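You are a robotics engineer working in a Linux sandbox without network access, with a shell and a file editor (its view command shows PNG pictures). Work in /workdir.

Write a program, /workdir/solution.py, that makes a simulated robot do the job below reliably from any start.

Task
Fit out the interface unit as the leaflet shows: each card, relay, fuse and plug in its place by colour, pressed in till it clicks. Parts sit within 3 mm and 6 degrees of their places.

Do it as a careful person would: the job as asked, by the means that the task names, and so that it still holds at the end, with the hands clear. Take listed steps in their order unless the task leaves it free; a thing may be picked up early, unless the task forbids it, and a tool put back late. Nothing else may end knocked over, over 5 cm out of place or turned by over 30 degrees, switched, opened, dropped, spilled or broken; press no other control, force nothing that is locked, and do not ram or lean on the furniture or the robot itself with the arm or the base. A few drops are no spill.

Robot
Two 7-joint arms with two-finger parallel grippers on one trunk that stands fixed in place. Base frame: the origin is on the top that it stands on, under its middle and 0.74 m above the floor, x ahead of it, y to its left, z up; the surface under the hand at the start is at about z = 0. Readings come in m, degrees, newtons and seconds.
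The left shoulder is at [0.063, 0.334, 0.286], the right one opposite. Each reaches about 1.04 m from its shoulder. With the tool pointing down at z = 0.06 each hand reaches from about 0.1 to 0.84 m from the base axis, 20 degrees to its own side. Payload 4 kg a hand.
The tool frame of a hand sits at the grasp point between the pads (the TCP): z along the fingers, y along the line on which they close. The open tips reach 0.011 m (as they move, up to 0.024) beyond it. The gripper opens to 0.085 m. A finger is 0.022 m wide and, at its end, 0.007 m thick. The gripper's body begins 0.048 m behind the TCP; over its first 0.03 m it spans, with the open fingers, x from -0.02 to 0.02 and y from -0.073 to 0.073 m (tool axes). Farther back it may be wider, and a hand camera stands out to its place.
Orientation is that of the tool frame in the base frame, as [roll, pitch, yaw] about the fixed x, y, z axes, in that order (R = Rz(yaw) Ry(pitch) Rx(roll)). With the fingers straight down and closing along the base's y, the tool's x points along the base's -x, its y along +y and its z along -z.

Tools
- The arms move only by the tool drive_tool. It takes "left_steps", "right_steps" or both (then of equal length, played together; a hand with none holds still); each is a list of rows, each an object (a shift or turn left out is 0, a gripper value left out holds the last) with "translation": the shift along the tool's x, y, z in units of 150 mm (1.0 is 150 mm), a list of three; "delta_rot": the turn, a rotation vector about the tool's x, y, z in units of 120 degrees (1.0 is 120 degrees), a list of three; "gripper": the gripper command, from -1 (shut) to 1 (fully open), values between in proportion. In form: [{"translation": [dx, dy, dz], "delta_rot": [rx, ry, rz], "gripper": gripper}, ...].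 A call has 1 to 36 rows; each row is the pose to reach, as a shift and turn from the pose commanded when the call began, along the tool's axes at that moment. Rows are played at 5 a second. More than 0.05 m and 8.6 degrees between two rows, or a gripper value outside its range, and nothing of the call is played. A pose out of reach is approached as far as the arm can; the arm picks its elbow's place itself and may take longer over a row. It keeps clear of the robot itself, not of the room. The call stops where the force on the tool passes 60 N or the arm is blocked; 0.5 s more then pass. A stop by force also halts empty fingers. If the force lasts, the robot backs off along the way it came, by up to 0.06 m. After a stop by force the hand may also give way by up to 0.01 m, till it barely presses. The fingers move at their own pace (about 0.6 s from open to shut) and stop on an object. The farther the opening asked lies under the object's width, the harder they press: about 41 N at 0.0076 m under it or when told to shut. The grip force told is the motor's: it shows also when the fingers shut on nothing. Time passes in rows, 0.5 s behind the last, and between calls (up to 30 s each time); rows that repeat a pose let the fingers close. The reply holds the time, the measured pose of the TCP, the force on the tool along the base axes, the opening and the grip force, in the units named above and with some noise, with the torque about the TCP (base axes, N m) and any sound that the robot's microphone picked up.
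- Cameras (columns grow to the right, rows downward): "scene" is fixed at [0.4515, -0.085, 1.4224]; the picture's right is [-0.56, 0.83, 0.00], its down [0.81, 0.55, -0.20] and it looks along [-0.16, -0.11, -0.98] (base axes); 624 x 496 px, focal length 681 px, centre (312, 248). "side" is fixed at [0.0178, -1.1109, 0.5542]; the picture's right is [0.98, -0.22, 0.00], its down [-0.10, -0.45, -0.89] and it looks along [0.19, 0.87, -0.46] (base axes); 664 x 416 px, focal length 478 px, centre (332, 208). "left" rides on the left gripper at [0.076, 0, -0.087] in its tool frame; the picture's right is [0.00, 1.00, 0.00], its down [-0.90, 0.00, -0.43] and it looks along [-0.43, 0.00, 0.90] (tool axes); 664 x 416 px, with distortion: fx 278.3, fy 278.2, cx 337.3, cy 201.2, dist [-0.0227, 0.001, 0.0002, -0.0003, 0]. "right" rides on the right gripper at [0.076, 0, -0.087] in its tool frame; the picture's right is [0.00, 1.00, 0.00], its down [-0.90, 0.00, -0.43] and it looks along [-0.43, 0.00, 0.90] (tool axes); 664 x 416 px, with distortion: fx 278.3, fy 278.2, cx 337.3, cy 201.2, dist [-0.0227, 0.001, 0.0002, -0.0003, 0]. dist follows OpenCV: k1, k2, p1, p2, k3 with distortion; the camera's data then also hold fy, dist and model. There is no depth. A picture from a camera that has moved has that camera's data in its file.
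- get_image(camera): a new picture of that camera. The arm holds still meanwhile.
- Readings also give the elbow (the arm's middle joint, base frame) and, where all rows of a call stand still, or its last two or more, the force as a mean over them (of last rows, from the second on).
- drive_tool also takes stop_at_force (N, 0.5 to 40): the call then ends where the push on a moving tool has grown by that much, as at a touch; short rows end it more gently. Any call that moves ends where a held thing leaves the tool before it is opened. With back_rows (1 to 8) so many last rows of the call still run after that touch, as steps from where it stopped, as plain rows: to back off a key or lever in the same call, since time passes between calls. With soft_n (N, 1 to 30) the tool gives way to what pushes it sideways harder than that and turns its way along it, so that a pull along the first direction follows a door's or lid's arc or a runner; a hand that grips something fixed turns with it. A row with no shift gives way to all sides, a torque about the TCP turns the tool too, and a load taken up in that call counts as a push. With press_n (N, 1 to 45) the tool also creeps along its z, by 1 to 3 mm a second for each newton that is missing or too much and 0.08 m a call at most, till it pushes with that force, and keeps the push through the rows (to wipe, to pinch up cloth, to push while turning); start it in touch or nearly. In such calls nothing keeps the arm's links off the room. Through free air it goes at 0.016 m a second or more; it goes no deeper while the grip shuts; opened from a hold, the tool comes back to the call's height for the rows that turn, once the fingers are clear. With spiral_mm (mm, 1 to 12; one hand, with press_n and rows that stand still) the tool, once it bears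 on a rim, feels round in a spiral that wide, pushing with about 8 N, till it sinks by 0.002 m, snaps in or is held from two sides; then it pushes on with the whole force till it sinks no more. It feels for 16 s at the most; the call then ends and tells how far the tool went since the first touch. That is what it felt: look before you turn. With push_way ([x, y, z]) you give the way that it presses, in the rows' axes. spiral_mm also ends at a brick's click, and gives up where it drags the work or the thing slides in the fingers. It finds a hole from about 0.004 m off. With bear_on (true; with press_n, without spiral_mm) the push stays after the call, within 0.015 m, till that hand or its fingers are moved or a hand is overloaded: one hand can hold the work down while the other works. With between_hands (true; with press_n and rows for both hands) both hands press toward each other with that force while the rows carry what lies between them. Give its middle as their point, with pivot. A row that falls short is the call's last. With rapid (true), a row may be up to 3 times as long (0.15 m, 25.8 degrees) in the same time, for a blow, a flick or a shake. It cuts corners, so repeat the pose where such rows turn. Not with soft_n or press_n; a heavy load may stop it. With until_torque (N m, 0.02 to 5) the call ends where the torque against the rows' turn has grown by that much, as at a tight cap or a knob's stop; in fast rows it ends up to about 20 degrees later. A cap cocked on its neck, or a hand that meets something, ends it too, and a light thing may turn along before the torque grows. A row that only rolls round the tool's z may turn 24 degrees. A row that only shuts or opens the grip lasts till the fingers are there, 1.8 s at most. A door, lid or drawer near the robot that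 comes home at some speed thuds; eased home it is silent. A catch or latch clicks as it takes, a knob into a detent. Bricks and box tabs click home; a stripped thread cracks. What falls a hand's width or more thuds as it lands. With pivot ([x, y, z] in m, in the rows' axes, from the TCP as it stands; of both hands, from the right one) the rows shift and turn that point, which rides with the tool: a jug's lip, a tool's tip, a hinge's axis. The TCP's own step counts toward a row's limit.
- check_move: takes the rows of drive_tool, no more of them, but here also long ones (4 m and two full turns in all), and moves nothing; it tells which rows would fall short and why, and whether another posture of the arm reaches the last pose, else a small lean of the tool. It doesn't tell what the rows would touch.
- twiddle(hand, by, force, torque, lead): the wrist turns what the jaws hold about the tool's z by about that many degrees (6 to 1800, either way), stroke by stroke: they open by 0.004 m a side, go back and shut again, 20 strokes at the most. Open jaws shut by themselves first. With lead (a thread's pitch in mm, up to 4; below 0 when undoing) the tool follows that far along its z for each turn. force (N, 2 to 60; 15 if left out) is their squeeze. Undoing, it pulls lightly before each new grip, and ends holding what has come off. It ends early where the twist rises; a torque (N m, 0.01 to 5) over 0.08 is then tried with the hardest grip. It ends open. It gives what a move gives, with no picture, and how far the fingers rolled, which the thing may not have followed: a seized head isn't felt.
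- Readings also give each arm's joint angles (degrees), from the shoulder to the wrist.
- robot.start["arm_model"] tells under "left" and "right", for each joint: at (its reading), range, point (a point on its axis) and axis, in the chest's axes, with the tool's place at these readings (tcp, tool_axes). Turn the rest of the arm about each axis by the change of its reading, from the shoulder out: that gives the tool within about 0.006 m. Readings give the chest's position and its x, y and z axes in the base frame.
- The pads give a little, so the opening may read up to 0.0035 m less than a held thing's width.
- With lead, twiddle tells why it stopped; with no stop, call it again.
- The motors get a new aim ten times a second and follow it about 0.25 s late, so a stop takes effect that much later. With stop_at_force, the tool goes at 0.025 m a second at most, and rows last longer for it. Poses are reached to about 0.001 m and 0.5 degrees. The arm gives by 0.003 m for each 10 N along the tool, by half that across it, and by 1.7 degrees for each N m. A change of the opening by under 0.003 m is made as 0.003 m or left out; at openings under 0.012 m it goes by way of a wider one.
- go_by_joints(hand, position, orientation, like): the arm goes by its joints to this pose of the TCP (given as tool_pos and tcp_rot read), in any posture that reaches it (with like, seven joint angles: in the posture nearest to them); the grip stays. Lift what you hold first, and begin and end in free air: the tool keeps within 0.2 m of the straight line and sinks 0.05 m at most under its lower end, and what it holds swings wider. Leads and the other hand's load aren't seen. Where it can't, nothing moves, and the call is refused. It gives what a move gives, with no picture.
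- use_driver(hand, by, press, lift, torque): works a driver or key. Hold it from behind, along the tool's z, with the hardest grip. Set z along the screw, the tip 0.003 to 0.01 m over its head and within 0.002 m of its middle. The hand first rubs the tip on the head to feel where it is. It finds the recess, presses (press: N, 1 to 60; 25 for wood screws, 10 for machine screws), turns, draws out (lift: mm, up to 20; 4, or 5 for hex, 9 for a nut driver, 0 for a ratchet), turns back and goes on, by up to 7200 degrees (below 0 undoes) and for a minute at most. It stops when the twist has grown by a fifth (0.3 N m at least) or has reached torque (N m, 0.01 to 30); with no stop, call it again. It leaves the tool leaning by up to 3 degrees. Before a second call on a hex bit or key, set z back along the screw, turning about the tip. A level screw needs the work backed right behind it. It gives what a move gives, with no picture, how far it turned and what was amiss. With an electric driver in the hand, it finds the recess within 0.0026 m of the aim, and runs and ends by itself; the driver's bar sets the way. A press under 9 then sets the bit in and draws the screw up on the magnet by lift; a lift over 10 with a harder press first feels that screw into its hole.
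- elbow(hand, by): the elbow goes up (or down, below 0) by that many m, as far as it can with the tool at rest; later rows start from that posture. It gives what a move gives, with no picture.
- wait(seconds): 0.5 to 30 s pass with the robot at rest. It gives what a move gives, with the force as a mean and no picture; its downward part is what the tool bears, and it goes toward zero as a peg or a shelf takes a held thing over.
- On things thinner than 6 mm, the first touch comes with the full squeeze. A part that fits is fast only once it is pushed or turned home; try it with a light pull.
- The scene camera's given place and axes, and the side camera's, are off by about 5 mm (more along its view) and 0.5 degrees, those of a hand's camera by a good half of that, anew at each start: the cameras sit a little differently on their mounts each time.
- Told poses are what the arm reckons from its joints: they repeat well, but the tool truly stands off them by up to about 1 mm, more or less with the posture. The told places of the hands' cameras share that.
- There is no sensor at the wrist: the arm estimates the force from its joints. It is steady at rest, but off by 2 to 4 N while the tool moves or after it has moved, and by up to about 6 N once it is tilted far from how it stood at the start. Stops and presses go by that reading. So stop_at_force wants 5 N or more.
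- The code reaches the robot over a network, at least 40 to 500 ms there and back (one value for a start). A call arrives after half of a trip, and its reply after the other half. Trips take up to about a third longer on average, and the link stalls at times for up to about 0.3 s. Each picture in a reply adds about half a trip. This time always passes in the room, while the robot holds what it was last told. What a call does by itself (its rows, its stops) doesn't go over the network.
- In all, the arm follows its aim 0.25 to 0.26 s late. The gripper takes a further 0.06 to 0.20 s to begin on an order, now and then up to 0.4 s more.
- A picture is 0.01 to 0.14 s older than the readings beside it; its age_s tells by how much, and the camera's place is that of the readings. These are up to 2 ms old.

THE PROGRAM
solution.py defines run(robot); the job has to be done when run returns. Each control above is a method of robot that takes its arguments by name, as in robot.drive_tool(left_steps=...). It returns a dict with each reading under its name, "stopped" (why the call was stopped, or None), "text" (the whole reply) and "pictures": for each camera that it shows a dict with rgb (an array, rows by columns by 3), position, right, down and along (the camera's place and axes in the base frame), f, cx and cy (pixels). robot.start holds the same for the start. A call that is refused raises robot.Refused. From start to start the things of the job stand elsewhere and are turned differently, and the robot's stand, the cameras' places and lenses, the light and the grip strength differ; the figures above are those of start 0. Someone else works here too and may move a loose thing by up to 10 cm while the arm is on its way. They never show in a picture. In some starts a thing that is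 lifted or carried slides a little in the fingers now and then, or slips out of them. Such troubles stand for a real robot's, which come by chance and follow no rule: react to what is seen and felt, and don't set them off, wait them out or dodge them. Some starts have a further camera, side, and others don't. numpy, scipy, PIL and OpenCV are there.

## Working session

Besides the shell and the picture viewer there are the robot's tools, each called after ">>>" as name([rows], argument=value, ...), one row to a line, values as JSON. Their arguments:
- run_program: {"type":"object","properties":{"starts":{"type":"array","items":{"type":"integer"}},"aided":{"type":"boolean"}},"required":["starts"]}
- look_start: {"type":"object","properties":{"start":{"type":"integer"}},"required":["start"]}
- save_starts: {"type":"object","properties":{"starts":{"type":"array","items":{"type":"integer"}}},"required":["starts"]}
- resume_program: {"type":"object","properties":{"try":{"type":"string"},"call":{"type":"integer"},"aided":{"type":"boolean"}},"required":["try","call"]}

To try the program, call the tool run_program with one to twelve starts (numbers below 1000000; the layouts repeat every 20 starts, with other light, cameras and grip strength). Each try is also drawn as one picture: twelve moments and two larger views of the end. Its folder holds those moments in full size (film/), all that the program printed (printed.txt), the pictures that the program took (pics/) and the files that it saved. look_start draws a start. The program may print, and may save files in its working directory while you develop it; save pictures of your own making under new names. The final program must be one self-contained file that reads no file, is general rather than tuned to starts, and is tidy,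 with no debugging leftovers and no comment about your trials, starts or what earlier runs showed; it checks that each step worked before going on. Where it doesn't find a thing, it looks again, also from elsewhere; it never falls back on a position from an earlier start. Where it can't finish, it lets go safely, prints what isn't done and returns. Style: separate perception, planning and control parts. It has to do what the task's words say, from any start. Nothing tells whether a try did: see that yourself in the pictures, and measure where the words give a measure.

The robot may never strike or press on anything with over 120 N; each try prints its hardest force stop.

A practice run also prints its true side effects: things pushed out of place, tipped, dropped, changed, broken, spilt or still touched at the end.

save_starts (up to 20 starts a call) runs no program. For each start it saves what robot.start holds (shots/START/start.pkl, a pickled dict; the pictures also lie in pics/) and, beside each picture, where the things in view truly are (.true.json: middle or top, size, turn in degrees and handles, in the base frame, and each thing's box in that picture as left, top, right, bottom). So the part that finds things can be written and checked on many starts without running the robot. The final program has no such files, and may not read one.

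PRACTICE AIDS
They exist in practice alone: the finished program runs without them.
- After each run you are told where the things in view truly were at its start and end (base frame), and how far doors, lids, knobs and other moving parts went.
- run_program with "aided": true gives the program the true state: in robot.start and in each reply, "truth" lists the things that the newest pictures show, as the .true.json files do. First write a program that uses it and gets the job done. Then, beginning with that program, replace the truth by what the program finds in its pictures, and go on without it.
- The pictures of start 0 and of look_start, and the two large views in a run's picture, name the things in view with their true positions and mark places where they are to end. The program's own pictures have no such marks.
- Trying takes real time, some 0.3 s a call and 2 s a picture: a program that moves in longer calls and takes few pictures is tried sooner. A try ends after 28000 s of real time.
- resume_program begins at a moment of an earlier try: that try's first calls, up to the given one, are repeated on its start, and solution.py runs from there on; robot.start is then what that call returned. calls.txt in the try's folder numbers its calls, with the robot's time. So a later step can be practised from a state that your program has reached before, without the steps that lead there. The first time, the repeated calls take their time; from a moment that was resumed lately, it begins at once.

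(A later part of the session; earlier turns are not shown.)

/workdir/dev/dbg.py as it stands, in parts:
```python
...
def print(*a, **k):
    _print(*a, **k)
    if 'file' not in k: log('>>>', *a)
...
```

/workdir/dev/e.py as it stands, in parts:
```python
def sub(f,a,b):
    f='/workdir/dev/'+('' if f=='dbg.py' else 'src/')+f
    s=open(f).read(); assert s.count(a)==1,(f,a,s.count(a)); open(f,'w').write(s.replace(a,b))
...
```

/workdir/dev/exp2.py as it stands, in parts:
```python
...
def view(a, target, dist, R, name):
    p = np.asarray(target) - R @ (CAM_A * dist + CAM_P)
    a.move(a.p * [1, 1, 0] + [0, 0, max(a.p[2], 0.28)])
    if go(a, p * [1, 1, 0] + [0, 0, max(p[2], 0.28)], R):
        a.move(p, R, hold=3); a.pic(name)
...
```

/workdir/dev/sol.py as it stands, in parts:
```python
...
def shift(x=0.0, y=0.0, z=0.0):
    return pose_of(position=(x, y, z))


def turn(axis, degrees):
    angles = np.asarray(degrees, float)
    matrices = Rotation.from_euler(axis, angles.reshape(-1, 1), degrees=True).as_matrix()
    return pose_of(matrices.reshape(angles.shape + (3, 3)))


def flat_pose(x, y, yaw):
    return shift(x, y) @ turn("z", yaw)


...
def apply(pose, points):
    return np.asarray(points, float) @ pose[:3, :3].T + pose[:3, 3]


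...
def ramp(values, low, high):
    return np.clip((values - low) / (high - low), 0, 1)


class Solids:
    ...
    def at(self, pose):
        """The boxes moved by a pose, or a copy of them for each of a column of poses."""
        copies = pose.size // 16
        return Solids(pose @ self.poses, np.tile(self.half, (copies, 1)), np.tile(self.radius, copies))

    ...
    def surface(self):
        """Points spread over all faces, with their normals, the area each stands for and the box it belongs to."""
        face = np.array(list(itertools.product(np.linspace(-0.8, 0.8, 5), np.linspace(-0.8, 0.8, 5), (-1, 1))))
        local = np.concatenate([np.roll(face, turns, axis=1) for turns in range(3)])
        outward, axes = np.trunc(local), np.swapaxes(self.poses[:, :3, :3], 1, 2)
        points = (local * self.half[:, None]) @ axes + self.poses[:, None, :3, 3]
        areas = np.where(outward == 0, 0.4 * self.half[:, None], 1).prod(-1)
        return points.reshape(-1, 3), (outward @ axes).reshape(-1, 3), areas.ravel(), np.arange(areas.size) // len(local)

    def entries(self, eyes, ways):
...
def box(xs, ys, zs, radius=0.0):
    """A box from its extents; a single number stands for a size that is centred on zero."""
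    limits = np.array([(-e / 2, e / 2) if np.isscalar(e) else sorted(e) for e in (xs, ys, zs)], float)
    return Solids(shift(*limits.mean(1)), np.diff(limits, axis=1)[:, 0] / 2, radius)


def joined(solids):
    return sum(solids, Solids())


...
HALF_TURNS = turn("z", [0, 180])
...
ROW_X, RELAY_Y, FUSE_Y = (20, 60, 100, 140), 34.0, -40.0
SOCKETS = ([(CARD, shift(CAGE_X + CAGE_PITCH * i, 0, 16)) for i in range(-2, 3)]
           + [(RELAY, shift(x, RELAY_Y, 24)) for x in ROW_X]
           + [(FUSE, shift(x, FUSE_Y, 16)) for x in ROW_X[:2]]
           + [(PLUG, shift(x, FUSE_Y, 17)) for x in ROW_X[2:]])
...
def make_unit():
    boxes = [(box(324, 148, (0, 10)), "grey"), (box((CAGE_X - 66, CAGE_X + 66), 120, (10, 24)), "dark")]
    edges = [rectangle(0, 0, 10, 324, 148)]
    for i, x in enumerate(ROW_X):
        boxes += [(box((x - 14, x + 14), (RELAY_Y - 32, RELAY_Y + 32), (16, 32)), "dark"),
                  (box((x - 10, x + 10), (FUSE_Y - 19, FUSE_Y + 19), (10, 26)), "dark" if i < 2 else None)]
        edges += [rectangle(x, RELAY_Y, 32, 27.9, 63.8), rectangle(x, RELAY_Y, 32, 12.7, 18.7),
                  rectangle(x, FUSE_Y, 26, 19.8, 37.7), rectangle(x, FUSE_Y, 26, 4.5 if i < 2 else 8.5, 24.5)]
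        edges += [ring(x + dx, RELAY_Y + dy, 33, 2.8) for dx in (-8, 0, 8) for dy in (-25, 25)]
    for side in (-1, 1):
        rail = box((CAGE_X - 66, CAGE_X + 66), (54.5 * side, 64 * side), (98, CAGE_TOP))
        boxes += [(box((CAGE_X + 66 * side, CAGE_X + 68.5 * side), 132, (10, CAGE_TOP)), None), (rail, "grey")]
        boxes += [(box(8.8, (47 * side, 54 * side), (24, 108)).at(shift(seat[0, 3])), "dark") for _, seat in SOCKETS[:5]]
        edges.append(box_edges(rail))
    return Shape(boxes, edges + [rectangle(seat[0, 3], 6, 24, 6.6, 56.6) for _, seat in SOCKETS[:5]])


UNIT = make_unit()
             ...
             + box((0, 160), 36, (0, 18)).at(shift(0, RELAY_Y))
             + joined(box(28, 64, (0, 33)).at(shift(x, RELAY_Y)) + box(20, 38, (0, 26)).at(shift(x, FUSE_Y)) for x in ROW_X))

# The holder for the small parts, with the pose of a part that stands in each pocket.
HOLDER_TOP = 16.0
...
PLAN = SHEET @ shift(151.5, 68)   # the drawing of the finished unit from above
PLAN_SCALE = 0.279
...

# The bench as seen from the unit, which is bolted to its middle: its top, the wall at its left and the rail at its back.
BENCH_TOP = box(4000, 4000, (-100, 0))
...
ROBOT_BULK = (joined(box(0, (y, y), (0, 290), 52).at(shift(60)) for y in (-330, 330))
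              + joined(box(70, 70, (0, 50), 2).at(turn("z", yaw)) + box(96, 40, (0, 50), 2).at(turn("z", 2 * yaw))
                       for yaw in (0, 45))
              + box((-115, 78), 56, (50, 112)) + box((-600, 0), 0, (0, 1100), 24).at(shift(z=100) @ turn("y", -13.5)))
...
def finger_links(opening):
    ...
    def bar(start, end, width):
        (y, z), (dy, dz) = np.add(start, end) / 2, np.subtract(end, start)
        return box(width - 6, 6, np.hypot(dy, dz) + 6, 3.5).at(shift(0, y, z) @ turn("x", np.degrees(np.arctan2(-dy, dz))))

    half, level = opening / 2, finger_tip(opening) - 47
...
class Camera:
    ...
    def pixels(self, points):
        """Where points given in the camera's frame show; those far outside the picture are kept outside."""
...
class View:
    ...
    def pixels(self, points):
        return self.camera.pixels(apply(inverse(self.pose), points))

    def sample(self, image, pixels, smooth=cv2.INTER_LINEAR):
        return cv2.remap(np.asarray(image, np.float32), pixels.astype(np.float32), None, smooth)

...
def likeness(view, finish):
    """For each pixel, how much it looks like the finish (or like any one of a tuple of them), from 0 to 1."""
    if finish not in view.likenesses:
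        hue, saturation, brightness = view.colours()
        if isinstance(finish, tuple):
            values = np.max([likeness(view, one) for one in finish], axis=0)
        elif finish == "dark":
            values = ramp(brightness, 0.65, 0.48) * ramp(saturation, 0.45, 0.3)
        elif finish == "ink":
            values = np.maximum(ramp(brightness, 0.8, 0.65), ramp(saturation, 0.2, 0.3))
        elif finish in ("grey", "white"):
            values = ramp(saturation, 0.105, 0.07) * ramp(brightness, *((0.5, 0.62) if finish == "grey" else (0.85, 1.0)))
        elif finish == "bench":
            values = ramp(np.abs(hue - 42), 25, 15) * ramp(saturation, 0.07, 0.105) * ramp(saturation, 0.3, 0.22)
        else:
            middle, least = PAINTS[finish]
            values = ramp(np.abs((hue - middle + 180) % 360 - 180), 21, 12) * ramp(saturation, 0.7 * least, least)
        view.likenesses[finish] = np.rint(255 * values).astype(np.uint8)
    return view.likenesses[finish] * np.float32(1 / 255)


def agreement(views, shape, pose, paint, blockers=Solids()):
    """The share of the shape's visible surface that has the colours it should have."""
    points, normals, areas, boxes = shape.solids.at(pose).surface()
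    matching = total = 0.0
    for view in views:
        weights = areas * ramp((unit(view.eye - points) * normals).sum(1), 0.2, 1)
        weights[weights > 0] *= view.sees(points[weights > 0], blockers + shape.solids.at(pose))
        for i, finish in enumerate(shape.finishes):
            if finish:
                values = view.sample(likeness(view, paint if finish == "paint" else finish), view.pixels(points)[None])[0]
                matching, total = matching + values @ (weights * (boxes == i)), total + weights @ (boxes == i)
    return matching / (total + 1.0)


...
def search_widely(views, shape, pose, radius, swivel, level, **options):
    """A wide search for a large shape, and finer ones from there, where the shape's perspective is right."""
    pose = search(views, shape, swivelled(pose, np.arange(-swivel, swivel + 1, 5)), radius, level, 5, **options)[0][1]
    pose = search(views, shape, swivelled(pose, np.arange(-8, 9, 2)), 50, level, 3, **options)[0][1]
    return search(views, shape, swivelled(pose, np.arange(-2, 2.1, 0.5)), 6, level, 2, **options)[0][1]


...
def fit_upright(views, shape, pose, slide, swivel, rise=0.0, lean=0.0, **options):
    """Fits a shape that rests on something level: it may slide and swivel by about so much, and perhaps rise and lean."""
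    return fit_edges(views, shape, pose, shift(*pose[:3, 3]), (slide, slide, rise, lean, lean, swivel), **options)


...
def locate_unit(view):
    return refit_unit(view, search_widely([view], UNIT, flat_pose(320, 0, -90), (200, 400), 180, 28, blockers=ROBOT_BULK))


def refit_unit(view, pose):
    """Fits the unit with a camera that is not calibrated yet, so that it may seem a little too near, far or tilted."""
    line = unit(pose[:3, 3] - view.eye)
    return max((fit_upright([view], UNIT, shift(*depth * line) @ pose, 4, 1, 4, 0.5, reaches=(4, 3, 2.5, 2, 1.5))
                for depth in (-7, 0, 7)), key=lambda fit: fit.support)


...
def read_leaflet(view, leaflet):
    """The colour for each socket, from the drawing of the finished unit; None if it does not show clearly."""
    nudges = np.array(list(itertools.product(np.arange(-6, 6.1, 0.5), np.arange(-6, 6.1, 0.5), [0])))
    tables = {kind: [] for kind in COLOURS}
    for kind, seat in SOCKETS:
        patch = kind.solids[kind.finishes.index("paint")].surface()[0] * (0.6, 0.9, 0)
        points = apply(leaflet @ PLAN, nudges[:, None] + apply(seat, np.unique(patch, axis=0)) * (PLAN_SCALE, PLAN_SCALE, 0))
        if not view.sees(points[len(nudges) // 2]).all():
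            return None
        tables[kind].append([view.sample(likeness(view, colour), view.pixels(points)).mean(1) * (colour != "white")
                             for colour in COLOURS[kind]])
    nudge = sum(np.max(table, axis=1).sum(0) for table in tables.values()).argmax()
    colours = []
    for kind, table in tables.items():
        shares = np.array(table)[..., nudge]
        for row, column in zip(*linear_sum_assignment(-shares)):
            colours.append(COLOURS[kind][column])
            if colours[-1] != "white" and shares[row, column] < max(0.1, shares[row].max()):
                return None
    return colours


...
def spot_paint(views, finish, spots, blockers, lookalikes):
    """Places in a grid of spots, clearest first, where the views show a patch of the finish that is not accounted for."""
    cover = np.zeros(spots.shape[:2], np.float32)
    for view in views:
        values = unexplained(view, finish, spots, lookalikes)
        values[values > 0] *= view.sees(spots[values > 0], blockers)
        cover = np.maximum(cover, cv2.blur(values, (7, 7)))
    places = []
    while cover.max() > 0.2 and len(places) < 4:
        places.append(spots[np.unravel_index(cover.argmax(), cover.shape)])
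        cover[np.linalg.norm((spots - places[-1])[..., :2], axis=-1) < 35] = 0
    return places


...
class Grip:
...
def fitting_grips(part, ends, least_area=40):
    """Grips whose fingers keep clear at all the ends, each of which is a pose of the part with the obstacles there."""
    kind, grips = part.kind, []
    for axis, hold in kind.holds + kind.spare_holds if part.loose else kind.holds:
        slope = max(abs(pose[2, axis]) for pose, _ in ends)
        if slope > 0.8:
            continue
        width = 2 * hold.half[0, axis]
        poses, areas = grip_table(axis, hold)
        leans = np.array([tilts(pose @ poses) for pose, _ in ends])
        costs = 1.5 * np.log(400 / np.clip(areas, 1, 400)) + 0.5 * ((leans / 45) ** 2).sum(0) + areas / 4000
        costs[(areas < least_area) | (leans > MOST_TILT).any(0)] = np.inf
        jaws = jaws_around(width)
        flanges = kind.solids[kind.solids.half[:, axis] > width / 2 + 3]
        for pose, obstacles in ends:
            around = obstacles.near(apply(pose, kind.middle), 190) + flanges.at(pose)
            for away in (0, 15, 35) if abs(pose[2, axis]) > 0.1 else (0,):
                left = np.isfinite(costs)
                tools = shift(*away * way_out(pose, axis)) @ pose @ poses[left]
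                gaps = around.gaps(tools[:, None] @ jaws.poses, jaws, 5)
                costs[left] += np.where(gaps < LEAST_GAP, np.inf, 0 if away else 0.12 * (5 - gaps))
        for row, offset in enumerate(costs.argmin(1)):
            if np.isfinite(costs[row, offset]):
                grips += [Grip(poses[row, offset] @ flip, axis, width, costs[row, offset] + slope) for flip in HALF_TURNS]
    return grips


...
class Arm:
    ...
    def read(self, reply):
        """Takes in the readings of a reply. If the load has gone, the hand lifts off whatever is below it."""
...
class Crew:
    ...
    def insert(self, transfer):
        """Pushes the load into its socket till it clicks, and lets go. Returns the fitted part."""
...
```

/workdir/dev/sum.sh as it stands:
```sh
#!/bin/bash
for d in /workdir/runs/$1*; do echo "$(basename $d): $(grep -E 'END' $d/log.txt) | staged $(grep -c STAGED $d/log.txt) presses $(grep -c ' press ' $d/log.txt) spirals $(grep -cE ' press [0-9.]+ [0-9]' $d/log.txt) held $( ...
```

```bash
cd /workdir && cat dev/src/41_crew.py dev/src/42_survey.py dev/src/50_job.py
```

```text
# ======================================================================================================================
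# Control: moving about and handling parts
# ======================================================================================================================


class Crew:
    """Both arms, of which one works while the other is parked, and what they know about the bench."""

    def __init__(self, robot):
        self.arms = self.left, self.right = Arm(robot, "left"), Arm(robot, "right")
        self.bench = Bench()

    def other(self, arm):
        return self.right if arm is self.left else self.left

    def workspace(self, arm, without=None):
        """The obstacles for an arm once the other one is parked."""
        other = self.other(arm)
        return self.bench.obstacles(without) + other.kinematics.bulk(other.parking, FULL_OPENING)

    def go(self, arm, posture):
        """Takes an arm to a posture by a clear route. Tells whether there was one."""
        other = self.other(arm)
        obstacles = self.bench.obstacles() + other.kinematics.bulk(other.posture, other.opening)
        for _ in range(3):
            route = plan_route(arm.kinematics, arm.posture, posture, arm.hand(), obstacles)
            if route is None:
                return False
            if all(arm.swing(step) for step in route) or arm.stands_as_in(posture):
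                return True
        return False

    def park(self, arm):
        return arm.is_parked or self.go(arm, arm.parking)

    def travel(self, arm, posture, tool):
        self.park(self.other(arm))
        return self.go(arm, arm.kinematics.reaching(posture, tool))

    def look(self, points, distance, arms=None, **wishes):
        """Takes a picture of the points from about that distance."""
        options = [(cost + arm.is_parked, arm, posture, tool) for arm in arms or self.arms for cost, posture, tool
                   in plan_views(arm, points, distance, self.workspace(arm), self.bench.things(), **wishes)]
        for _, arm, posture, tool in sorted(options, key=lambda option: option[0]):
            if self.travel(arm, posture, tool):
                arm.open_to(FULL_OPENING)
                return arm.picture()
        raise NoView("no camera can get to look at a place")

    def take(self, transfer):
        """Looks at the part once more from above its place, grips it and lifts it."""
        part, arm, grip, lift = transfer.part, transfer.arm, transfer.grip, transfer.part.kind.lift
        arm.open_to(grip.width + GRIP_PLAY)
        if not self.travel(arm, transfer.above_source, raised(part.pose @ grip.pose, lift)):
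            raise Setback(f"there is no clear route to the {part}")
        fit = refit_part(arm.picture(), part, self.bench.things(part))
        if fit.support < 0.3 or fit.support + fit.agreement < 0.75:
            raise Setback(f"the {part} is not where it was")
        part.pose = fit.pose
        goal = part.pose @ grip.pose
        ready = shift(*35 * way_out(part.pose, grip.axis)) @ goal
        arm.move(ready)
        if not arm.descend(goal):
            arm.move(ready)
            arm.rise(lift - 35)
            raise Setback(f"the fingers met something on their way down to the {part}")
        arm.open_to(0)
        if abs(arm.opening - grip.width) > 3.5:
            arm.open_to(grip.width + GRIP_PLAY)
            arm.move(ready)
            arm.rise(lift - 35)
            raise Setback(f"the fingers did not close properly on the {part}")
        self.bench.parts.remove(part)
        offset = twist_of(inverse(goal) @ arm.pose) * (1, 0, 1, 0, 1, 0)   # what the closing fingers do not even out
        arm.load = Load(part, grip.pose @ twist(offset), grip.width)
        arm.rise(lift)

    def carry(self, transfer):
        """Carries the load to above its target."""
        arm, part = transfer.arm, transfer.arm.load.part
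        if not self.travel(arm, transfer.above_target, raised(transfer.target @ arm.load.grip, part.kind.lift)):
            raise Setback(f"there is no clear route for the {part}")

    def measure_grip(self, arm):
        """Sees how the load sits in the fingers now. Returns the picture."""
        view = arm.picture()
        fit = fit_held(view, arm.load.part, arm.load.grip)
        if fit.support < 0.15 or fit.agreement < 0.25:
            raise Setback(f"the {arm.load.part} does not show in the fingers as it should")
        arm.load.grip = inverse(fit.pose) @ view.tool
        return view

    def release(self, arm, **state):
        """Lets go of the load and lifts the hand off it. Returns the part, with what is new in its state."""
        part, width, arm.load = arm.load.part, arm.load.width, None
        arm.open_to(width + GRIP_PLAY - 2)
        arm.rise(min(part.kind.lift, 70))
        return replace(part, **state)

    def lay_down(self, transfer):
        arm = transfer.arm
        self.carry(transfer)
        goal = transfer.target @ arm.load.grip
        arm.move(raised(goal, 30))
        arm.descend(raised(goal, -0.5))
        self.bench.parts.append(self.release(arm, pose=transfer.target, loose=True, stray=False))

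    def insert(self, transfer):
        """Pushes the load into its socket till it clicks, and lets go. Returns the fitted part."""
        arm, part = transfer.arm, transfer.arm.load.part
        self.carry(transfer)
        place, level = inverse(self.bench.unit) @ transfer.target, arm.level
        for aside in (0, 1.5, -1.5):
            view = self.measure_grip(arm)
            if arm.push_in(self.sight_unit(arm, view, place) @ place @ shift(aside) @ arm.load.grip):
                return self.release(arm, pose=transfer.target, loose=False, stray=False)
            arm.rise(level - arm.level)
        raise Setback(f"the {part} does not click into its socket")

    def sight_unit(self, arm, view, place):
        """The unit's pose as the arm makes it out in its present posture, to be exact around a place on it."""
        blockers = joined(part.bulk for part in self.bench.fitted.values())
        blockers += arm.load.part.kind.solids.at(view.tool @ inverse(arm.load.grip)).grown(2)
        fit = fit_edges([view], UNIT, arm.unit, arm.unit @ place, (0.4, 0.4, 0.2, 0, 0, 0.1), blockers=blockers,
                        reaches=(3, 2, 1.5))
        return fit.pose if fit.support > 0.35 else arm.unit

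    def press_down(self, part):
        """Presses on the top of a fitted part with the shut fingers, and feels whether it then sits fully home."""
        for arm, posture, tool in plan_presses(part, self):
            arm.open_to(0)
            if self.travel(arm, posture, raised(tool, PRESS_LIFT)):
                arm.move(raised(tool, 15))
                arm.descend(raised(tool, 3))
                arm.press(TOP_PUSH)
                excess = arm.level - tool[2, 3]
                arm.rise(PRESS_LIFT)
                if abs(excess) > 2.5:
                    raise Setback(f"the top of the {part} is not at the height of its place")
                return
        raise Setback(f"the top of the {part} cannot be reached")

    def unload(self):
        """Returns whatever is held to where it was taken from, or else sets it down on what is below it."""
        for arm in self.arms:
            if arm.load:
                part, goal = arm.load.part, arm.load.part.pose @ arm.load.grip
                postures, costs = arm.kinematics.best_postures(goal[None], part.kind.lift, self.workspace(arm))
                if not (np.isfinite(costs[0]) and self.travel(arm, postures[0], raised(goal, part.kind.lift))):
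                    goal = raised(arm.pose, -arm.level)
                if not arm.descend(goal) and not part.loose:
                    arm.press(12, spiral_mm=3)
                self.bench.parts.append(self.release(arm))


# ======================================================================================================================
# Control: looking around
# ======================================================================================================================

# Stretches of the bench that one picture covers, in the unit's frame: middle, width, depth and the camera's distance.
OVERVIEWS = [((330, -20, 0), 400, 480, 440), ((130, -190, 0), 400, 200, 420), ((30, 60, 0), 500, 260, 440),
             ((-270, -40, 80), 360, 400, 380)]


class Surveyor:
    """Takes the hand cameras to where perception needs pictures from, and keeps the knowledge of the bench fresh."""

    def __init__(self, crew):
        self.crew, self.bench, self.look = crew, crew.bench, crew.look
        self.slots = SLOTS       # those of the rack that are thought to hold a card
        self.up_to_date = False

    def find_unit(self):
        views = []
        for y in (0, 150, -150, 0, 300, -300):
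            views.append(self.look(patch((310, y, 0), 300, 760), 440, [self.crew.right], earlier=views))
            balance_camera(views[-1])
            fit = locate_unit(views[-1])
            if fit.support > 0.5:
                self.bench.unit = flat_pose(*fit.pose[:2, 3], heading(fit.pose))
                self.bench.unexplored = ROOM_FOR_ANYTHING.at(self.bench.unit)
                return
        raise Setback("the unit does not show")

    def calibrate(self, arm):
        """Learns how the arm's camera sits and where the unit is for this arm, from several pictures of the unit."""
        views, points = [], apply(self.bench.unit, patch((20, 0, 35), 260, 140))
        while arm.unit is None:
            if len(views) == 8:
                raise Setback(f"the {arm.side} camera cannot be calibrated")
            views.append(self.look(points, 255, [arm], earlier=views, aslant=len(views) > 3))
            if arm is self.crew.left and len(views) == 1:
                balance_camera(views[0])
            if len(views) >= 3:
                arm.unit = calibrate(views, self.bench.unit)
        self.bench.unit = arm.unit

    def read_leaflet(self):
        """The colour of the part for each socket."""
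        views, plan = [], self.bench.leaflet @ PLAN
        for _ in range(4):
            views.append(self.look(apply(plan, patch((0, 0, 4), 110, 60)), 210, earlier=views, line=-plan[:3, 2]))
            colours = read_leaflet(views[-1], fit_upright(views[-1:], LEAFLET, self.bench.leaflet, 3, 0.5).pose)
            if colours:
                return colours
        raise Setback("the leaflet cannot be read")

    def distrust(self):
        """Notes that things may no longer be where they were seen."""
        if self.up_to_date:
            self.slots, self.up_to_date = self.bench.filled_slots(), False

    def survey(self):
        """Finds everything that can be moved, and looks again from elsewhere while something is missing."""
        bench, views = self.bench, []
        for arm in self.crew.arms:
            self.crew.park(arm)
        for aslant in (False, True, True):
            bench.parts, bench.unexplored = [], ROOM_FOR_ANYTHING.at(bench.unit)
            for i, (middle, width, depth, distance) in enumerate(OVERVIEWS):
                views.append(self.look(apply(bench.unit, patch(middle, width, depth)), distance - 60 * aslant,
                                       earlier=views[i::len(OVERVIEWS)] if aslant else views, aslant=aslant))
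            found = self.find_fixtures(views)
            if found:
                self.find_parts(views)
                if not bench.missing():
                    break
        if not found:
            raise Setback("the leaflet, the holder or the rack does not show")
        bench.unexplored, self.up_to_date = Solids(), True

    def find_fixtures(self, views):
        """Locates the leaflet, the rack and the holder. Tells whether all three showed."""
        bench = self.bench
        range_of_rack = (bench.unit @ shift(-250, -20), (250, 350), 90) if bench.rack is None else (bench.rack, 130, 45)
        bench.leaflet = bench.holder = bench.rack = None
        bench.leaflet = locate(views, LEAFLET, bench.unit @ shift(100, 160), (150, 400), 45, 25, bench.things())
        level, paint = (106, COLOURS[CARD]) if self.slots else (40, "rose")
        bench.rack = locate(views, rack_with_cards(self.slots), *range_of_rack, level, bench.things(), paint)
        if bench.leaflet is None or bench.rack is None:
            return False
        cards = joined(CARD.solids.at(bench.rack @ slot) for slot in SLOTS if bench.lacks(CARD))
        bench.holder = locate(views, HOLDER, bench.unit @ shift(250, -20), (250, 350), 90, HOLDER_TOP,
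                              bench.things() + cards, "rose")
        bench.unexplored = ROOM_FOR_SMALL_PARTS + cards
        return bench.holder is not None

    def find_parts(self, overviews):
        """Looks into the rack and the holder, then on the bench for what is missing, and at last on top of things."""
        bench = self.bench
        if bench.lacks(CARD):
            view = self.look(apply(bench.rack, patch((0, 0, 108), 190, 130)), 240, earlier=overviews[len(OVERVIEWS):])
            bench.rack, cards = cards_in_rack([view], bench.rack, self.slots, replace(bench, rack=None).things())
            bench.parts += cards
        close = [self.look(apply(bench.holder, patch((0, 0, 40), 170, 100)), 220, earlier=overviews[len(OVERVIEWS):])]
        bench.holder, parts = parts_in_holder(close, bench.holder, replace(bench, holder=None).things())
        bench.parts += parts
        unexplored = bench.unexplored
        for spots, blockers in ((bench.spots(3, 12), bench.things().grown(4)), (bench.ledges(3, 12), bench.things())):
            for kind, colour in sorted(bench.missing(), key=lambda need: -need[0].height):
                cue, room = kind.cue(colour), box(2.5 * kind.height, 2.5 * kind.height, (0, 1.2 * kind.height))
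                for place in spot_paint(overviews + close, cue, spots, blockers, bench.lookalikes(cue)):
                    is_new = all(np.linalg.norm(part.centre - place) > 22 for part in bench.parts)
                    if is_new and (kind, colour) in bench.missing():
                        bench.unexplored = unexplored + room.at(shift(*place[:2]))
                        with suppress(NoView):
                            bench.parts += self.inspect(kind, colour, place, close)

    def inspect(self, kind, colour, place, close):
        """The part at a place, if any, as seen from two sides or more. Adds its pictures to the close views."""
        points, distance = patch(place, kind.height + 20), 158 + 1.35 * kind.height
        blockers, lookalikes = self.bench.things() + BENCH_TOP, self.bench.lookalikes(kind.cue(colour))
        views = [view for view in close if np.linalg.norm(view.eye - place) < distance + 70
                 and view.sees(points, blockers).all()][-1:] or [self.look(points, distance)]
        for strictness in (1.0, 0.9, 0.7):
            views.append(self.look(points, distance, earlier=views, aslant=True))
            close += [view for view in views if view not in close]
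            fits = identify_loose(views, kind, colour, place, blockers)
            if is_clear_cut(kind, fits, 0.5 * strictness, 0.87):
                return [Part(kind, colour, fits[0].pose, loose=True)]
            if len(views) > 2:
                fits = identify_stray(views, kind, colour, place, blockers, lookalikes)
                if not fits or fits[0].merit < 0.15:
                    break
                if is_clear_cut(kind, fits, 0.55 * strictness, 0.9 / strictness ** 0.5):
                    return [Part(kind, colour, fits[0].pose, loose=True, stray=True)]
        return []

    def check_unit(self):
        """Looks the unit over, and strikes off each fitted part that none of the pictures shows in its seat."""
        bench, views, doubtful = self.bench, [], dict(self.bench.fitted)
        while doubtful and len(views) < 6:
            first = next(iter(doubtful.values()))
            views.append(self.look(patch(first.centre + 15 * UP, 60), 200 + first.kind.height / 2, earlier=views))
            doubtful = {number: part for number, part in doubtful.items()
                        if not is_in_place(views[-1], part, bench.in_unit(without=part))}
        for number in doubtful:
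            del bench.fitted[number]
            self.distrust()


# ======================================================================================================================
# The job
# ======================================================================================================================

ATTEMPTS = 8   # at one step, each with a fresh look at the bench
LAYINGS = 4    # how often in a row a part may be laid down to be taken in another way


class Job:
    def __init__(self, robot):
        self.crew = Crew(robot)
        self.bench = self.crew.bench
        self.surveyor = Surveyor(self.crew)
        self.colours = []                       # for each socket, from the leaflet
        self.tried = [[] for _ in SOCKETS]      # for each socket, the transfers begun so far

    def do(self):
        self.surveyor.find_unit()
        for arm in (self.crew.right, self.crew.left):
            self.surveyor.calibrate(arm)
        if not self.persist(self.read_leaflet):
            return
        for _ in range(2):
            for number in self.empty_sockets():
                if self.persist(self.fill, number) and SOCKETS[number][0] is not CARD:   # guides keep a card upright
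                    self.persist(self.crew.press_down, self.bench.fitted[number])
            self.surveyor.check_unit()
            if not self.empty_sockets():
                break

    def persist(self, step, *arguments):
        """Tries a step till it works, starting anew with empty hands after each setback. Tells whether it worked."""
        setbacks = Counter()
        while setbacks.total() < ATTEMPTS and max(setbacks.values(), default=0) < ATTEMPTS / 2:
            try:
                self.crew.unload()
                if not self.surveyor.up_to_date:
                    self.surveyor.survey()
                step(*arguments)
                return True
            except Setback as setback:
                print(f"Setback: {setback}.")
                setbacks[str(setback)] += 1
                self.surveyor.distrust()
        return False

    def read_leaflet(self):
        self.colours = self.surveyor.read_leaflet()

    def fill(self, number):
        """Brings a part of the right kind and colour into a socket, by way of the bench if it has to be turned."""
        (kind, seat), colour = SOCKETS[number], self.colours[number]
        for _ in range(LAYINGS + 1):
            parts = [part for part in self.bench.parts if part.kind is kind and part.colour == colour]
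            strays = [part for part in parts if part.stray]
            transfer = choose_transfer(strays or parts, self.bench.unit @ seat, self.crew, self.tried[number])
            if transfer is None:
                raise Setback(f"no {colour} {kind.name} can be {'reached' if parts else 'found'}")
            self.tried[number].append(transfer)
            self.crew.take(transfer)
            if not transfer.staged:
                self.bench.fitted[number] = self.crew.insert(transfer)
                return
            self.crew.lay_down(transfer)
        raise Setback(f"the {colour} {kind.name} cannot be turned to suit its socket")

    def empty_sockets(self):
        return [number for number in range(len(SOCKETS)) if number not in self.bench.fitted]

    def leave(self):
        """Puts down whatever is still held, and folds the arms away."""
        for step in (self.crew.unload, *(partial(self.crew.park, arm) for arm in self.crew.arms)):
            try:
                step()
            except (Setback, Hazard) as trouble:
                print(f"While leaving, {trouble}.")

    def report(self):
        if not self.colours:
            return "Not done: no part is fitted."
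        left = [f"the {self.colours[i]} {SOCKETS[i][0].name} (place {i + 1})" for i in self.empty_sockets()]
        return f"Not done: {', '.join(left)}." if left else "Done: every part has clicked in and shows in its place."


def run(robot):
    job = Job(robot)
    try:
        job.do()
    except (Setback, Hazard) as trouble:
        print(f"Giving up: {trouble}.")
    finally:
        job.leave()
        print(job.report())
```

```bash
cd /workdir && awk 'length > 120 {print FILENAME": "FNR": "length}' dev/src/*.py; cat dev/e.py; python3 -m pyflakes --version 2>&1 | head -1; cp -r dev/src dev/src_bak_044
```

```text
dev/src/00_head.py: 140: 121
dev/src/10_models.py: 108: 121
dev/src/10_models.py: 117: 125
dev/src/10_models.py: 152: 121
dev/src/10_models.py: 189: 123
dev/src/21_colour.py: 33: 122
dev/src/21_colour.py: 52: 122
dev/src/22_fit.py: 90: 122
dev/src/23_find.py: 31: 122
dev/src/23_find.py: 72: 125
dev/src/23_find.py: 116: 122
dev/src/33_grip.py: 87: 122
def sub(f,a,b):
    f='/workdir/dev/'+('' if f=='dbg.py' else 'src/')+f
    s=open(f).read(); assert s.count(a)==1,(f,a,s.count(a)); open(f,'w').write(s.replace(a,b))
def between(f,a,b,new):
    f='/workdir/dev/'+('' if f=='dbg.py' else 'src/')+f
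    s=open(f).read(); i=s.index(a); j=s.index(b,i) if b else len(s); open(f,'w').write(s[:i]+new+s[j:])
python3.13: No module named pyflakes
```

```bash
cd /workdir && cat > /tmp/ed.py <<'EOF'
import sys; sys.path.insert(0,'/workdir/dev')
from e import *
sub('00_head.py','''        return points.reshape(-1, 3), (outward @ axes).reshape(-1, 3), areas.ravel(), np.arange(areas.size) // len(local)
''','''        boxes = np.arange(areas.size) // len(local)
        return points.reshape(-1, 3), (outward @ axes).reshape(-1, 3), areas.ravel(), boxes
''')
sub('10_models.py','''        boxes += [(box(8.8, (47 * side, 54 * side), (24, 108)).at(shift(seat[0, 3])), "dark") for _, seat in SOCKETS[:5]]
''','''        guide = box(8.8, (47 * side, 54 * side), (24, 108))
        boxes += [(guide.at(shift(seat[0, 3])), "dark") for _, seat in SOCKETS[:5]]
''')
sub('10_models.py','''             + joined(box(28, 64, (0, 33)).at(shift(x, RELAY_Y)) + box(20, 38, (0, 26)).at(shift(x, FUSE_Y)) for x in ROW_X))
''','''             + joined(box(28, 64, (0, 33)).at(shift(x, RELAY_Y)) + box(20, 38, (0, 26)).at(shift(x, FUSE_Y))
                      for x in ROW_X))
''')
sub('10_models.py','''# The bench as seen from the unit, which is bolted to its middle: its top, the wall at its left and the rail at its back.''',
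'''# The bench as seen from the unit, which is bolted to its middle: its top, the wall at its left, the rail at its back.''')
sub('10_models.py','''        return box(width - 6, 6, np.hypot(dy, dz) + 6, 3.5).at(shift(0, y, z) @ turn("x", np.degrees(np.arctan2(-dy, dz))))
''','''        pose = shift(0, y, z) @ turn("x", np.degrees(np.arctan2(-dy, dz)))
        return box(width - 6, 6, np.hypot(dy, dz) + 6, 3.5).at(pose)
''')
sub('21_colour.py','''            values = ramp(saturation, 0.105, 0.07) * ramp(brightness, *((0.5, 0.62) if finish == "grey" else (0.85, 1.0)))
''','''            least = (0.5, 0.62) if finish == "grey" else (0.85, 1.0)
            values = ramp(saturation, 0.105, 0.07) * ramp(brightness, *least)
''')
sub('21_colour.py','''                values = view.sample(likeness(view, paint if finish == "paint" else finish), view.pixels(points)[None])[0]
''','''                image = likeness(view, paint if finish == "paint" else finish)
                values = view.sample(image, view.pixels(points)[None])[0]
''')
sub('22_fit.py','''"""Fits a shape that rests on something level: it may slide and swivel by about so much, and perhaps rise and lean."""''',
'''"""Fits a shape that rests on something level: it may slide, swivel, rise and lean by about so much."""''')
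sub('23_find.py','''    return refit_unit(view, search_widely([view], UNIT, flat_pose(320, 0, -90), (200, 400), 180, 28, blockers=ROBOT_BULK))
''','''    guess = search_widely([view], UNIT, flat_pose(320, 0, -90), (200, 400), 180, 28, blockers=ROBOT_BULK)
    return refit_unit(view, guess)
''')
sub('23_find.py','''        points = apply(leaflet @ PLAN, nudges[:, None] + apply(seat, np.unique(patch, axis=0)) * (PLAN_SCALE, PLAN_SCALE, 0))
''','''        drawn = apply(seat, np.unique(top, axis=0)) * (PLAN_SCALE, PLAN_SCALE, 0)
        points = apply(leaflet @ PLAN, nudges[:, None] + drawn)
''')
sub('23_find.py','''        patch = kind.solids[kind.finishes.index("paint")]''','''        top = kind.solids[kind.finishes.index("paint")]''')
sub('23_find.py','''"""Places in a grid of spots, clearest first, where the views show a patch of the finish that is not accounted for."""''',
'''"""Places in a grid of spots, clearest first, where the views show the finish and nothing known explains it."""''')
sub('33_grip.py','''                grips += [Grip(poses[row, offset] @ flip, axis, width, costs[row, offset] + slope) for flip in HALF_TURNS]
''','''                cost = costs[row, offset] + slope
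                grips += [Grip(poses[row, offset] @ flip, axis, width, cost) for flip in HALF_TURNS]
''')
EOF
python3 /tmp/ed.py && awk 'length > 120 {print FILENAME": "FNR": "length}' dev/src/*.py; python3 dev/build.py dev/dbg.py
python3 - <<'EOF'
import ast,re,collections
s=open('/workdir/dev/sol.py').read()
t=ast.parse(s)
names=set()
for n in ast.walk(t):
    if isinstance(n,(ast.FunctionDef,ast.ClassDef)): names.add(n.name)
    if isinstance(n,ast.Assign):
        for x in n.targets:
            for y in ast.walk(x):
                if isinstance(y,ast.Name): names.add(y.id)
                if isinstance(y,ast.Attribute): names.add(y.attr)
    if isinstance(n,(ast.Import,ast.ImportFrom)):
        for a in n.names: names.add(a.asname or a.name)
    if isinstance(n,ast.arg): names.add(n.arg)
c=collections.Counter(re.findall(r'[A-Za-z_][A-Za-z_0-9]*',s))
print([n for n in names if c[n]<2])
EOF
```

```text
2153 lines
['__getitem__', '__len__', '__add__', '__str__']
```

>>> run_program(starts=[210])

```text
start 210: the program ran to its end; ended at 1031 s after 489 calls; force stops 0; side effects: none; picture: runs/045_start210/film.png
truly, at the start (base frame, m): red plug-in card middle [0.227, 0.461, 0.067], turned -67.0 degrees; white plug-in card middle [0.258, 0.387, 0.067], turned -67.0 degrees; yellow plug-in card middle [0.196, 0.535, 0.067], turned -67.0 degrees; green plug-in card middle [0.243, 0.424, 0.067], turned -67.0 degrees; blue plug-in card middle [0.212, 0.498, 0.067], turned -67.0 degrees; orange relay middle [0.441, -0.154, 0.011], turned 87.0 degrees; purple relay middle [0.332, -0.121, 0.03], turned -90.0 degrees; purple relay middle [0.332, -0.167, 0.03], turned -90.0 degrees; orange relay middle [0.45, -0.262, 0.011], turned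 -118.0 degrees; pink fuse middle [0.108, -0.248, 0.005], turned 39.0 degrees; teal fuse middle [0.109, -0.123, 0.005], turned -116.0 degrees; green terminal plug middle [0.098, -0.034, 0.008], turned -42.0 degrees; green terminal plug middle [0.268, -0.213, 0.022], turned -90.0 degrees; card holder middle [0.227, 0.462, 0.02], turned -67.0 degrees; leaflet middle [0.59, 0.043, 0.133], turned -90.0 degrees; relay holder middle [0.3, -0.19, 0.008], turned -90.0 degrees
truly, at the end (base frame, m): red plug-in card middle [0.32, 0.261, 0.077], turned -90.0 degrees; white plug-in card middle [0.32, 0.235, 0.077], turned -90.0 degrees; yellow plug-in card middle [0.32, 0.21, 0.077], turned -90.0 degrees; green plug-in card middle [0.32, 0.185, 0.077], turned -90.0 degrees; blue plug-in card middle [0.32, 0.159, 0.077], turned -90.0 degrees; orange relay middle [0.354, 0.098, 0.047], turned -90.0 degrees; purple relay middle [0.354, 0.058, 0.047], turned -90.0 degrees; purple relay middle [0.354, 0.018, 0.047], turned -90.0 degrees; orange relay middle [0.354, -0.022, 0.047], turned -90.0 degrees; pink fuse middle [0.28, 0.098, 0.033], turned -90.0 degrees; teal fuse middle [0.28, 0.058, 0.033], turned -90.0 degrees; green terminal plug middle [0.28, -0.022, 0.032], turned -90.0 degrees; green terminal plug middle [0.28, 0.018, 0.032], turned -90.0 degrees
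Setback: the purple relay has slipped out of the fingers.
Setback: the green plug has slipped out of the fingers.
Done: every part has clicked in and shows in its place.
```

View /workdir/runs/045_start210/film.png

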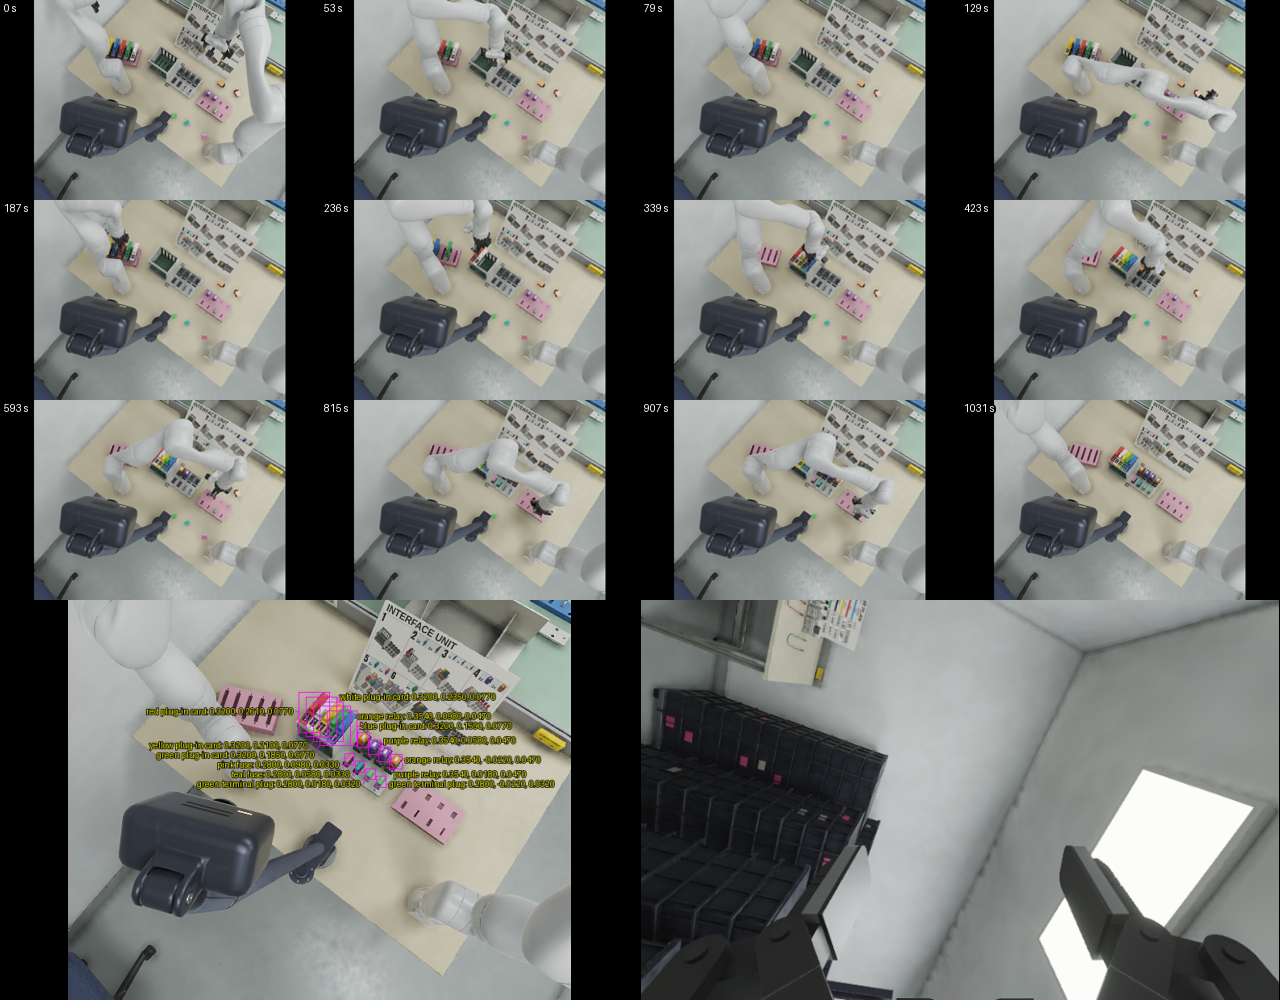

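```bash
cd /workdir && bash dev/sum.sh 045; grep -E "==|>>>|press|top|heard" runs/045_start210/log.txt | cut -c1-170 | head -120
```

```text
045_start210: 1030.6 #489 END cpu 141 rss 261 | staged 2 presses 26 spirals 1 held 16
 451.2 #214 >>> Setback: the purple relay has slipped out of the fingers.
 821.3 #397 >>> Setback: the green plug has slipped out of the fingers.
 172.2 #66 == socket 0 red card  left  cost 2.2 grip 1.0 w 30 tilt 2/0 cam-0.0 [320. 261.] cpu 37
 202.2 #81   press 18.0  [ 0.   0.1 -7. ] z 148.4 F [-3.1, -0.3, 16.5] w 30.0 None 
 204.7 #82   press 36.0  [ 0.1 -0.6 -4.2] z 144.2 F [-7.2, 0.2, 35.3] w 30.0 snap 
 209.4 #85 == socket 1 white card  left  cost 2.1 grip 1.0 w 30 tilt 2/0 cam-0.0 [320.  235.6] cpu 39
 232.9 #98   press 18.0  [  0.7   0.1 -10.3] z 144.9 F [0.8, 0.2, 8.7] w 30.0 snap 
 236.8 #101 == socket 2 yellow card  left  cost 1.8 grip 1.0 w 30 tilt 2/0 cam-0.0 [320.  210.2] cpu 40
 265.9 #116   press 18.0  [ 0.4 -0.5 -6.3] z 148.9 F [-3.3, 1.8, 15.4] w 30.0 None 
 268.4 #117   press 36.0  [ 0.2  0.2 -4.3] z 144.6 F [-6.9, 4.6, 37.0] w 30.0 snap 
 272.6 #120 == socket 3 green card  left  cost 2.2 grip 1.0 w 30 tilt 2/0 cam+0.0 [320.  184.8] cpu 41
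 305.6 #133   press 18.0  [-0.1 -0.2 -7.7] z 153.1 F [-2.9, 1.8, 16.3] w 30.0 None 
 308.2 #134   press 36.0  [-0.2 -0.1 -4.9] z 148.2 F [-9.6, 1.7, 35.8] w 30.0 snap 
 312.4 #137 == socket 4 blue card  left  cost 2.0 grip 1.0 w 30 tilt 2/0 cam+0.0 [320.  159.4] cpu 43
 341.1 #152   press 18.0  [ 0.3 -0.4 -7.6] z 148.9 F [-0.9, 1.6, 16.4] w 30.0 None 
 343.7 #153   press 36.0  [ 0.6 -0.6 -4.1] z 144.8 F [-5.7, 3.1, 34.7] w 30.0 snap 
 348.5 #156 == socket 5 orange relay loose left  cost 2.7 grip 1.7 w 28 tilt 35/55 cam+0.8 [354.   98.2] cpu 45
 378.5 #170   press 18.0  [ 0.4 -0.5 -9. ] z 61.7 F [-2.9, -1.5, 17.8] w 28.1 snap 
 383.0 #173   top orange relay 24 ('left', array([354. ,  98.2,  91.7]), 60)
 393.6 #179   press 26.0  [ 0.6  0.4 -2.2] z 92.7 F [-8.1, 3.8, 25.7] w 0.0 None 
 395.7 #181 == socket 6 purple relay  left  cost 0.2 grip 0.1 w 28 tilt 0/0 cam+0.0 [354.   58.2] cpu 50
 422.9 #194   press 18.0  [ 0.8 -0.5 -9.7] z 73.5 F [-4.4, 4.5, 18.0] w 28.1 snap 
 426.8 #197   top purple relay 24 ('left', array([354. ,  58.2,  91.7]), -90)
 433.7 #202   press 26.0  [ 0.5 -0.4 -2.6] z 92.7 F [-6.3, 4.8, 24.9] w 0.0 None 
 435.9 #204 == socket 7 purple relay  left  cost 0.2 grip 0.1 w 28 tilt 0/0 cam+0.0 [354.   18.2] cpu 53
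 448.8 #212    go_by_joints heard None stopped (left hand): the held thing left the tool; the commanded pose is now the measured one
 451.2 #214 >>> Setback: the purple relay has slipped out of the fingers.
 584.8 #265 == socket 7 purple relay STRAY left  cost 0.3 grip 0.1 w 28 tilt 0/0 cam-0.0 [354.   18.2] cpu 96
 606.3 #278   press 18.0  [-0.4 -0.5 -7.7] z 75.9 F [-3.0, 2.8, 17.8] w 28.1 snap 
 610.2 #281   top purple relay 24 ('left', array([354. ,  18.2,  91.7]), 90)
 617.1 #286   press 26.0  [ 0.1 -0.8 -2.2] z 92.7 F [-3.9, 6.3, 27.1] w 0.0 None 
 619.3 #288 == socket 8 orange relay loose right  cost 3.7 grip 1.7 w 28 tilt 55/35 cam-0.6 [354.  -21.8] cpu 98
 659.9 #309   press 18.0  [  1.   -1.5 -11.2] z 63.4 F [-0.5, -4.5, 18.3] w 28.1 snap 
 664.3 #312   top orange relay 24 ('right', array([354. , -21.8,  91.7]), 60)
 675.5 #318   press 26.0  [ 0.3  0.3 -2.5] z 92.8 F [-3.7, -4.7, 25.3] w 0.0 None 
 677.6 #320 == socket 9 pink fuse loose right STAGED cost 7.9 grip 4.2 w 30 tilt 38/38 cam-0.6 [ 468.  -345.6] cpu 105
 703.5 #333 == socket 9 pink fuse loose left  cost 4.8 grip 4.3 w 30 tilt 57/30 cam-0.5 [280.   98.2] cpu 107
 739.2 #351   press 18.0  [  0.1  -1.  -11. ] z 54.1 F [-1.6, -1.0, 17.0] w 29.5 snap 
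 743.3 #354   top pink fuse 12 ('left', array([280. ,  98.2,  71.7]), -60)
 751.9 #359   press 26.0  [ 0.4 -0.2 -2. ] z 72.5 F [-7.2, 2.6, 25.9] w 0.0 None 
 754.1 #361 == socket 10 teal fuse loose left  cost 6.7 grip 4.5 w 30 tilt 57/30 cam-0.5 [280.   58.2] cpu 109
 785.8 #379   press 18.0  [ 0.2 -0.8 -1.2] z 70.4 F [-3.5, -2.4, 18.7] w 30.0 None 
 791.9 #380   press 36.0 3 [ -0.7  -3.7 -23.3] z 47.1 F [0.6, 1.4, 1.6] w 29.3 snap  it sank and bears again, or is held from two sides; the commanded pose is now t
 794.7 #382   top teal fuse 24 ('left', array([280. ,  58.2,  71.7]), -60)
 803.4 #387   press 26.0  [ 0.4 -0.2 -2.5] z 72.6 F [-1.6, 6.0, 26.1] w 0.0 None 
 805.6 #389 == socket 11 green plug  left  cost 0.7 grip 0.5 w 15 tilt 0/0 cam-0.0 [280.   18.2] cpu 112
 819.7 #396    drive_tool heard None stopped in row 5 (left hand): the held thing left the tool; the commanded pose is now the measured one
 821.3 #397 >>> Setback: the green plug has slipped out of the fingers.
 893.1 #420 == socket 11 green plug  left  cost 0.7 grip 0.5 w 15 tilt 0/0 cam+0.0 [280.   18.2] cpu 133
 921.6 #433   press 18.0  [  0.5  -0.4 -10.4] z 56.7 F [-3.6, 3.0, 18.5] w 15.1 snap 
 925.8 #436   top green plug 24 ('left', array([280. ,  18.2,  68.7]), 180)
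 932.5 #441   press 26.0  [ 0.3 -0.7 -0.3] z 71.0 F [-3.6, 4.7, 24.0] w 0.0 None 
 934.7 #443 == socket 12 green plug loose left STAGED cost 6.6 grip 1.7 w 27 tilt 15/15 cam+0.3 [ 432.1 -104.8] cpu 137
 956.0 #455 == socket 12 green plug loose left  cost 4.7 grip 3.7 w 27 tilt 50/40 cam-0.6 [280.  -21.8] cpu 138
 993.6 #470   press 18.0  [  0.   -0.8 -11.1] z 51.5 F [-2.6, 0.1, 18.6] w 26.8 snap 
 998.1 #473   top green plug 24 ('left', array([280. , -21.8,  68.7]), -30)
1008.5 #479   press 26.0  [ 0.2 -0.5 -1.3] z 70.6 F [-2.8, 5.3, 25.7] w 0.0 None 
1030.6 #489 >>> Done: every part has clicked in and shows in its place.
```

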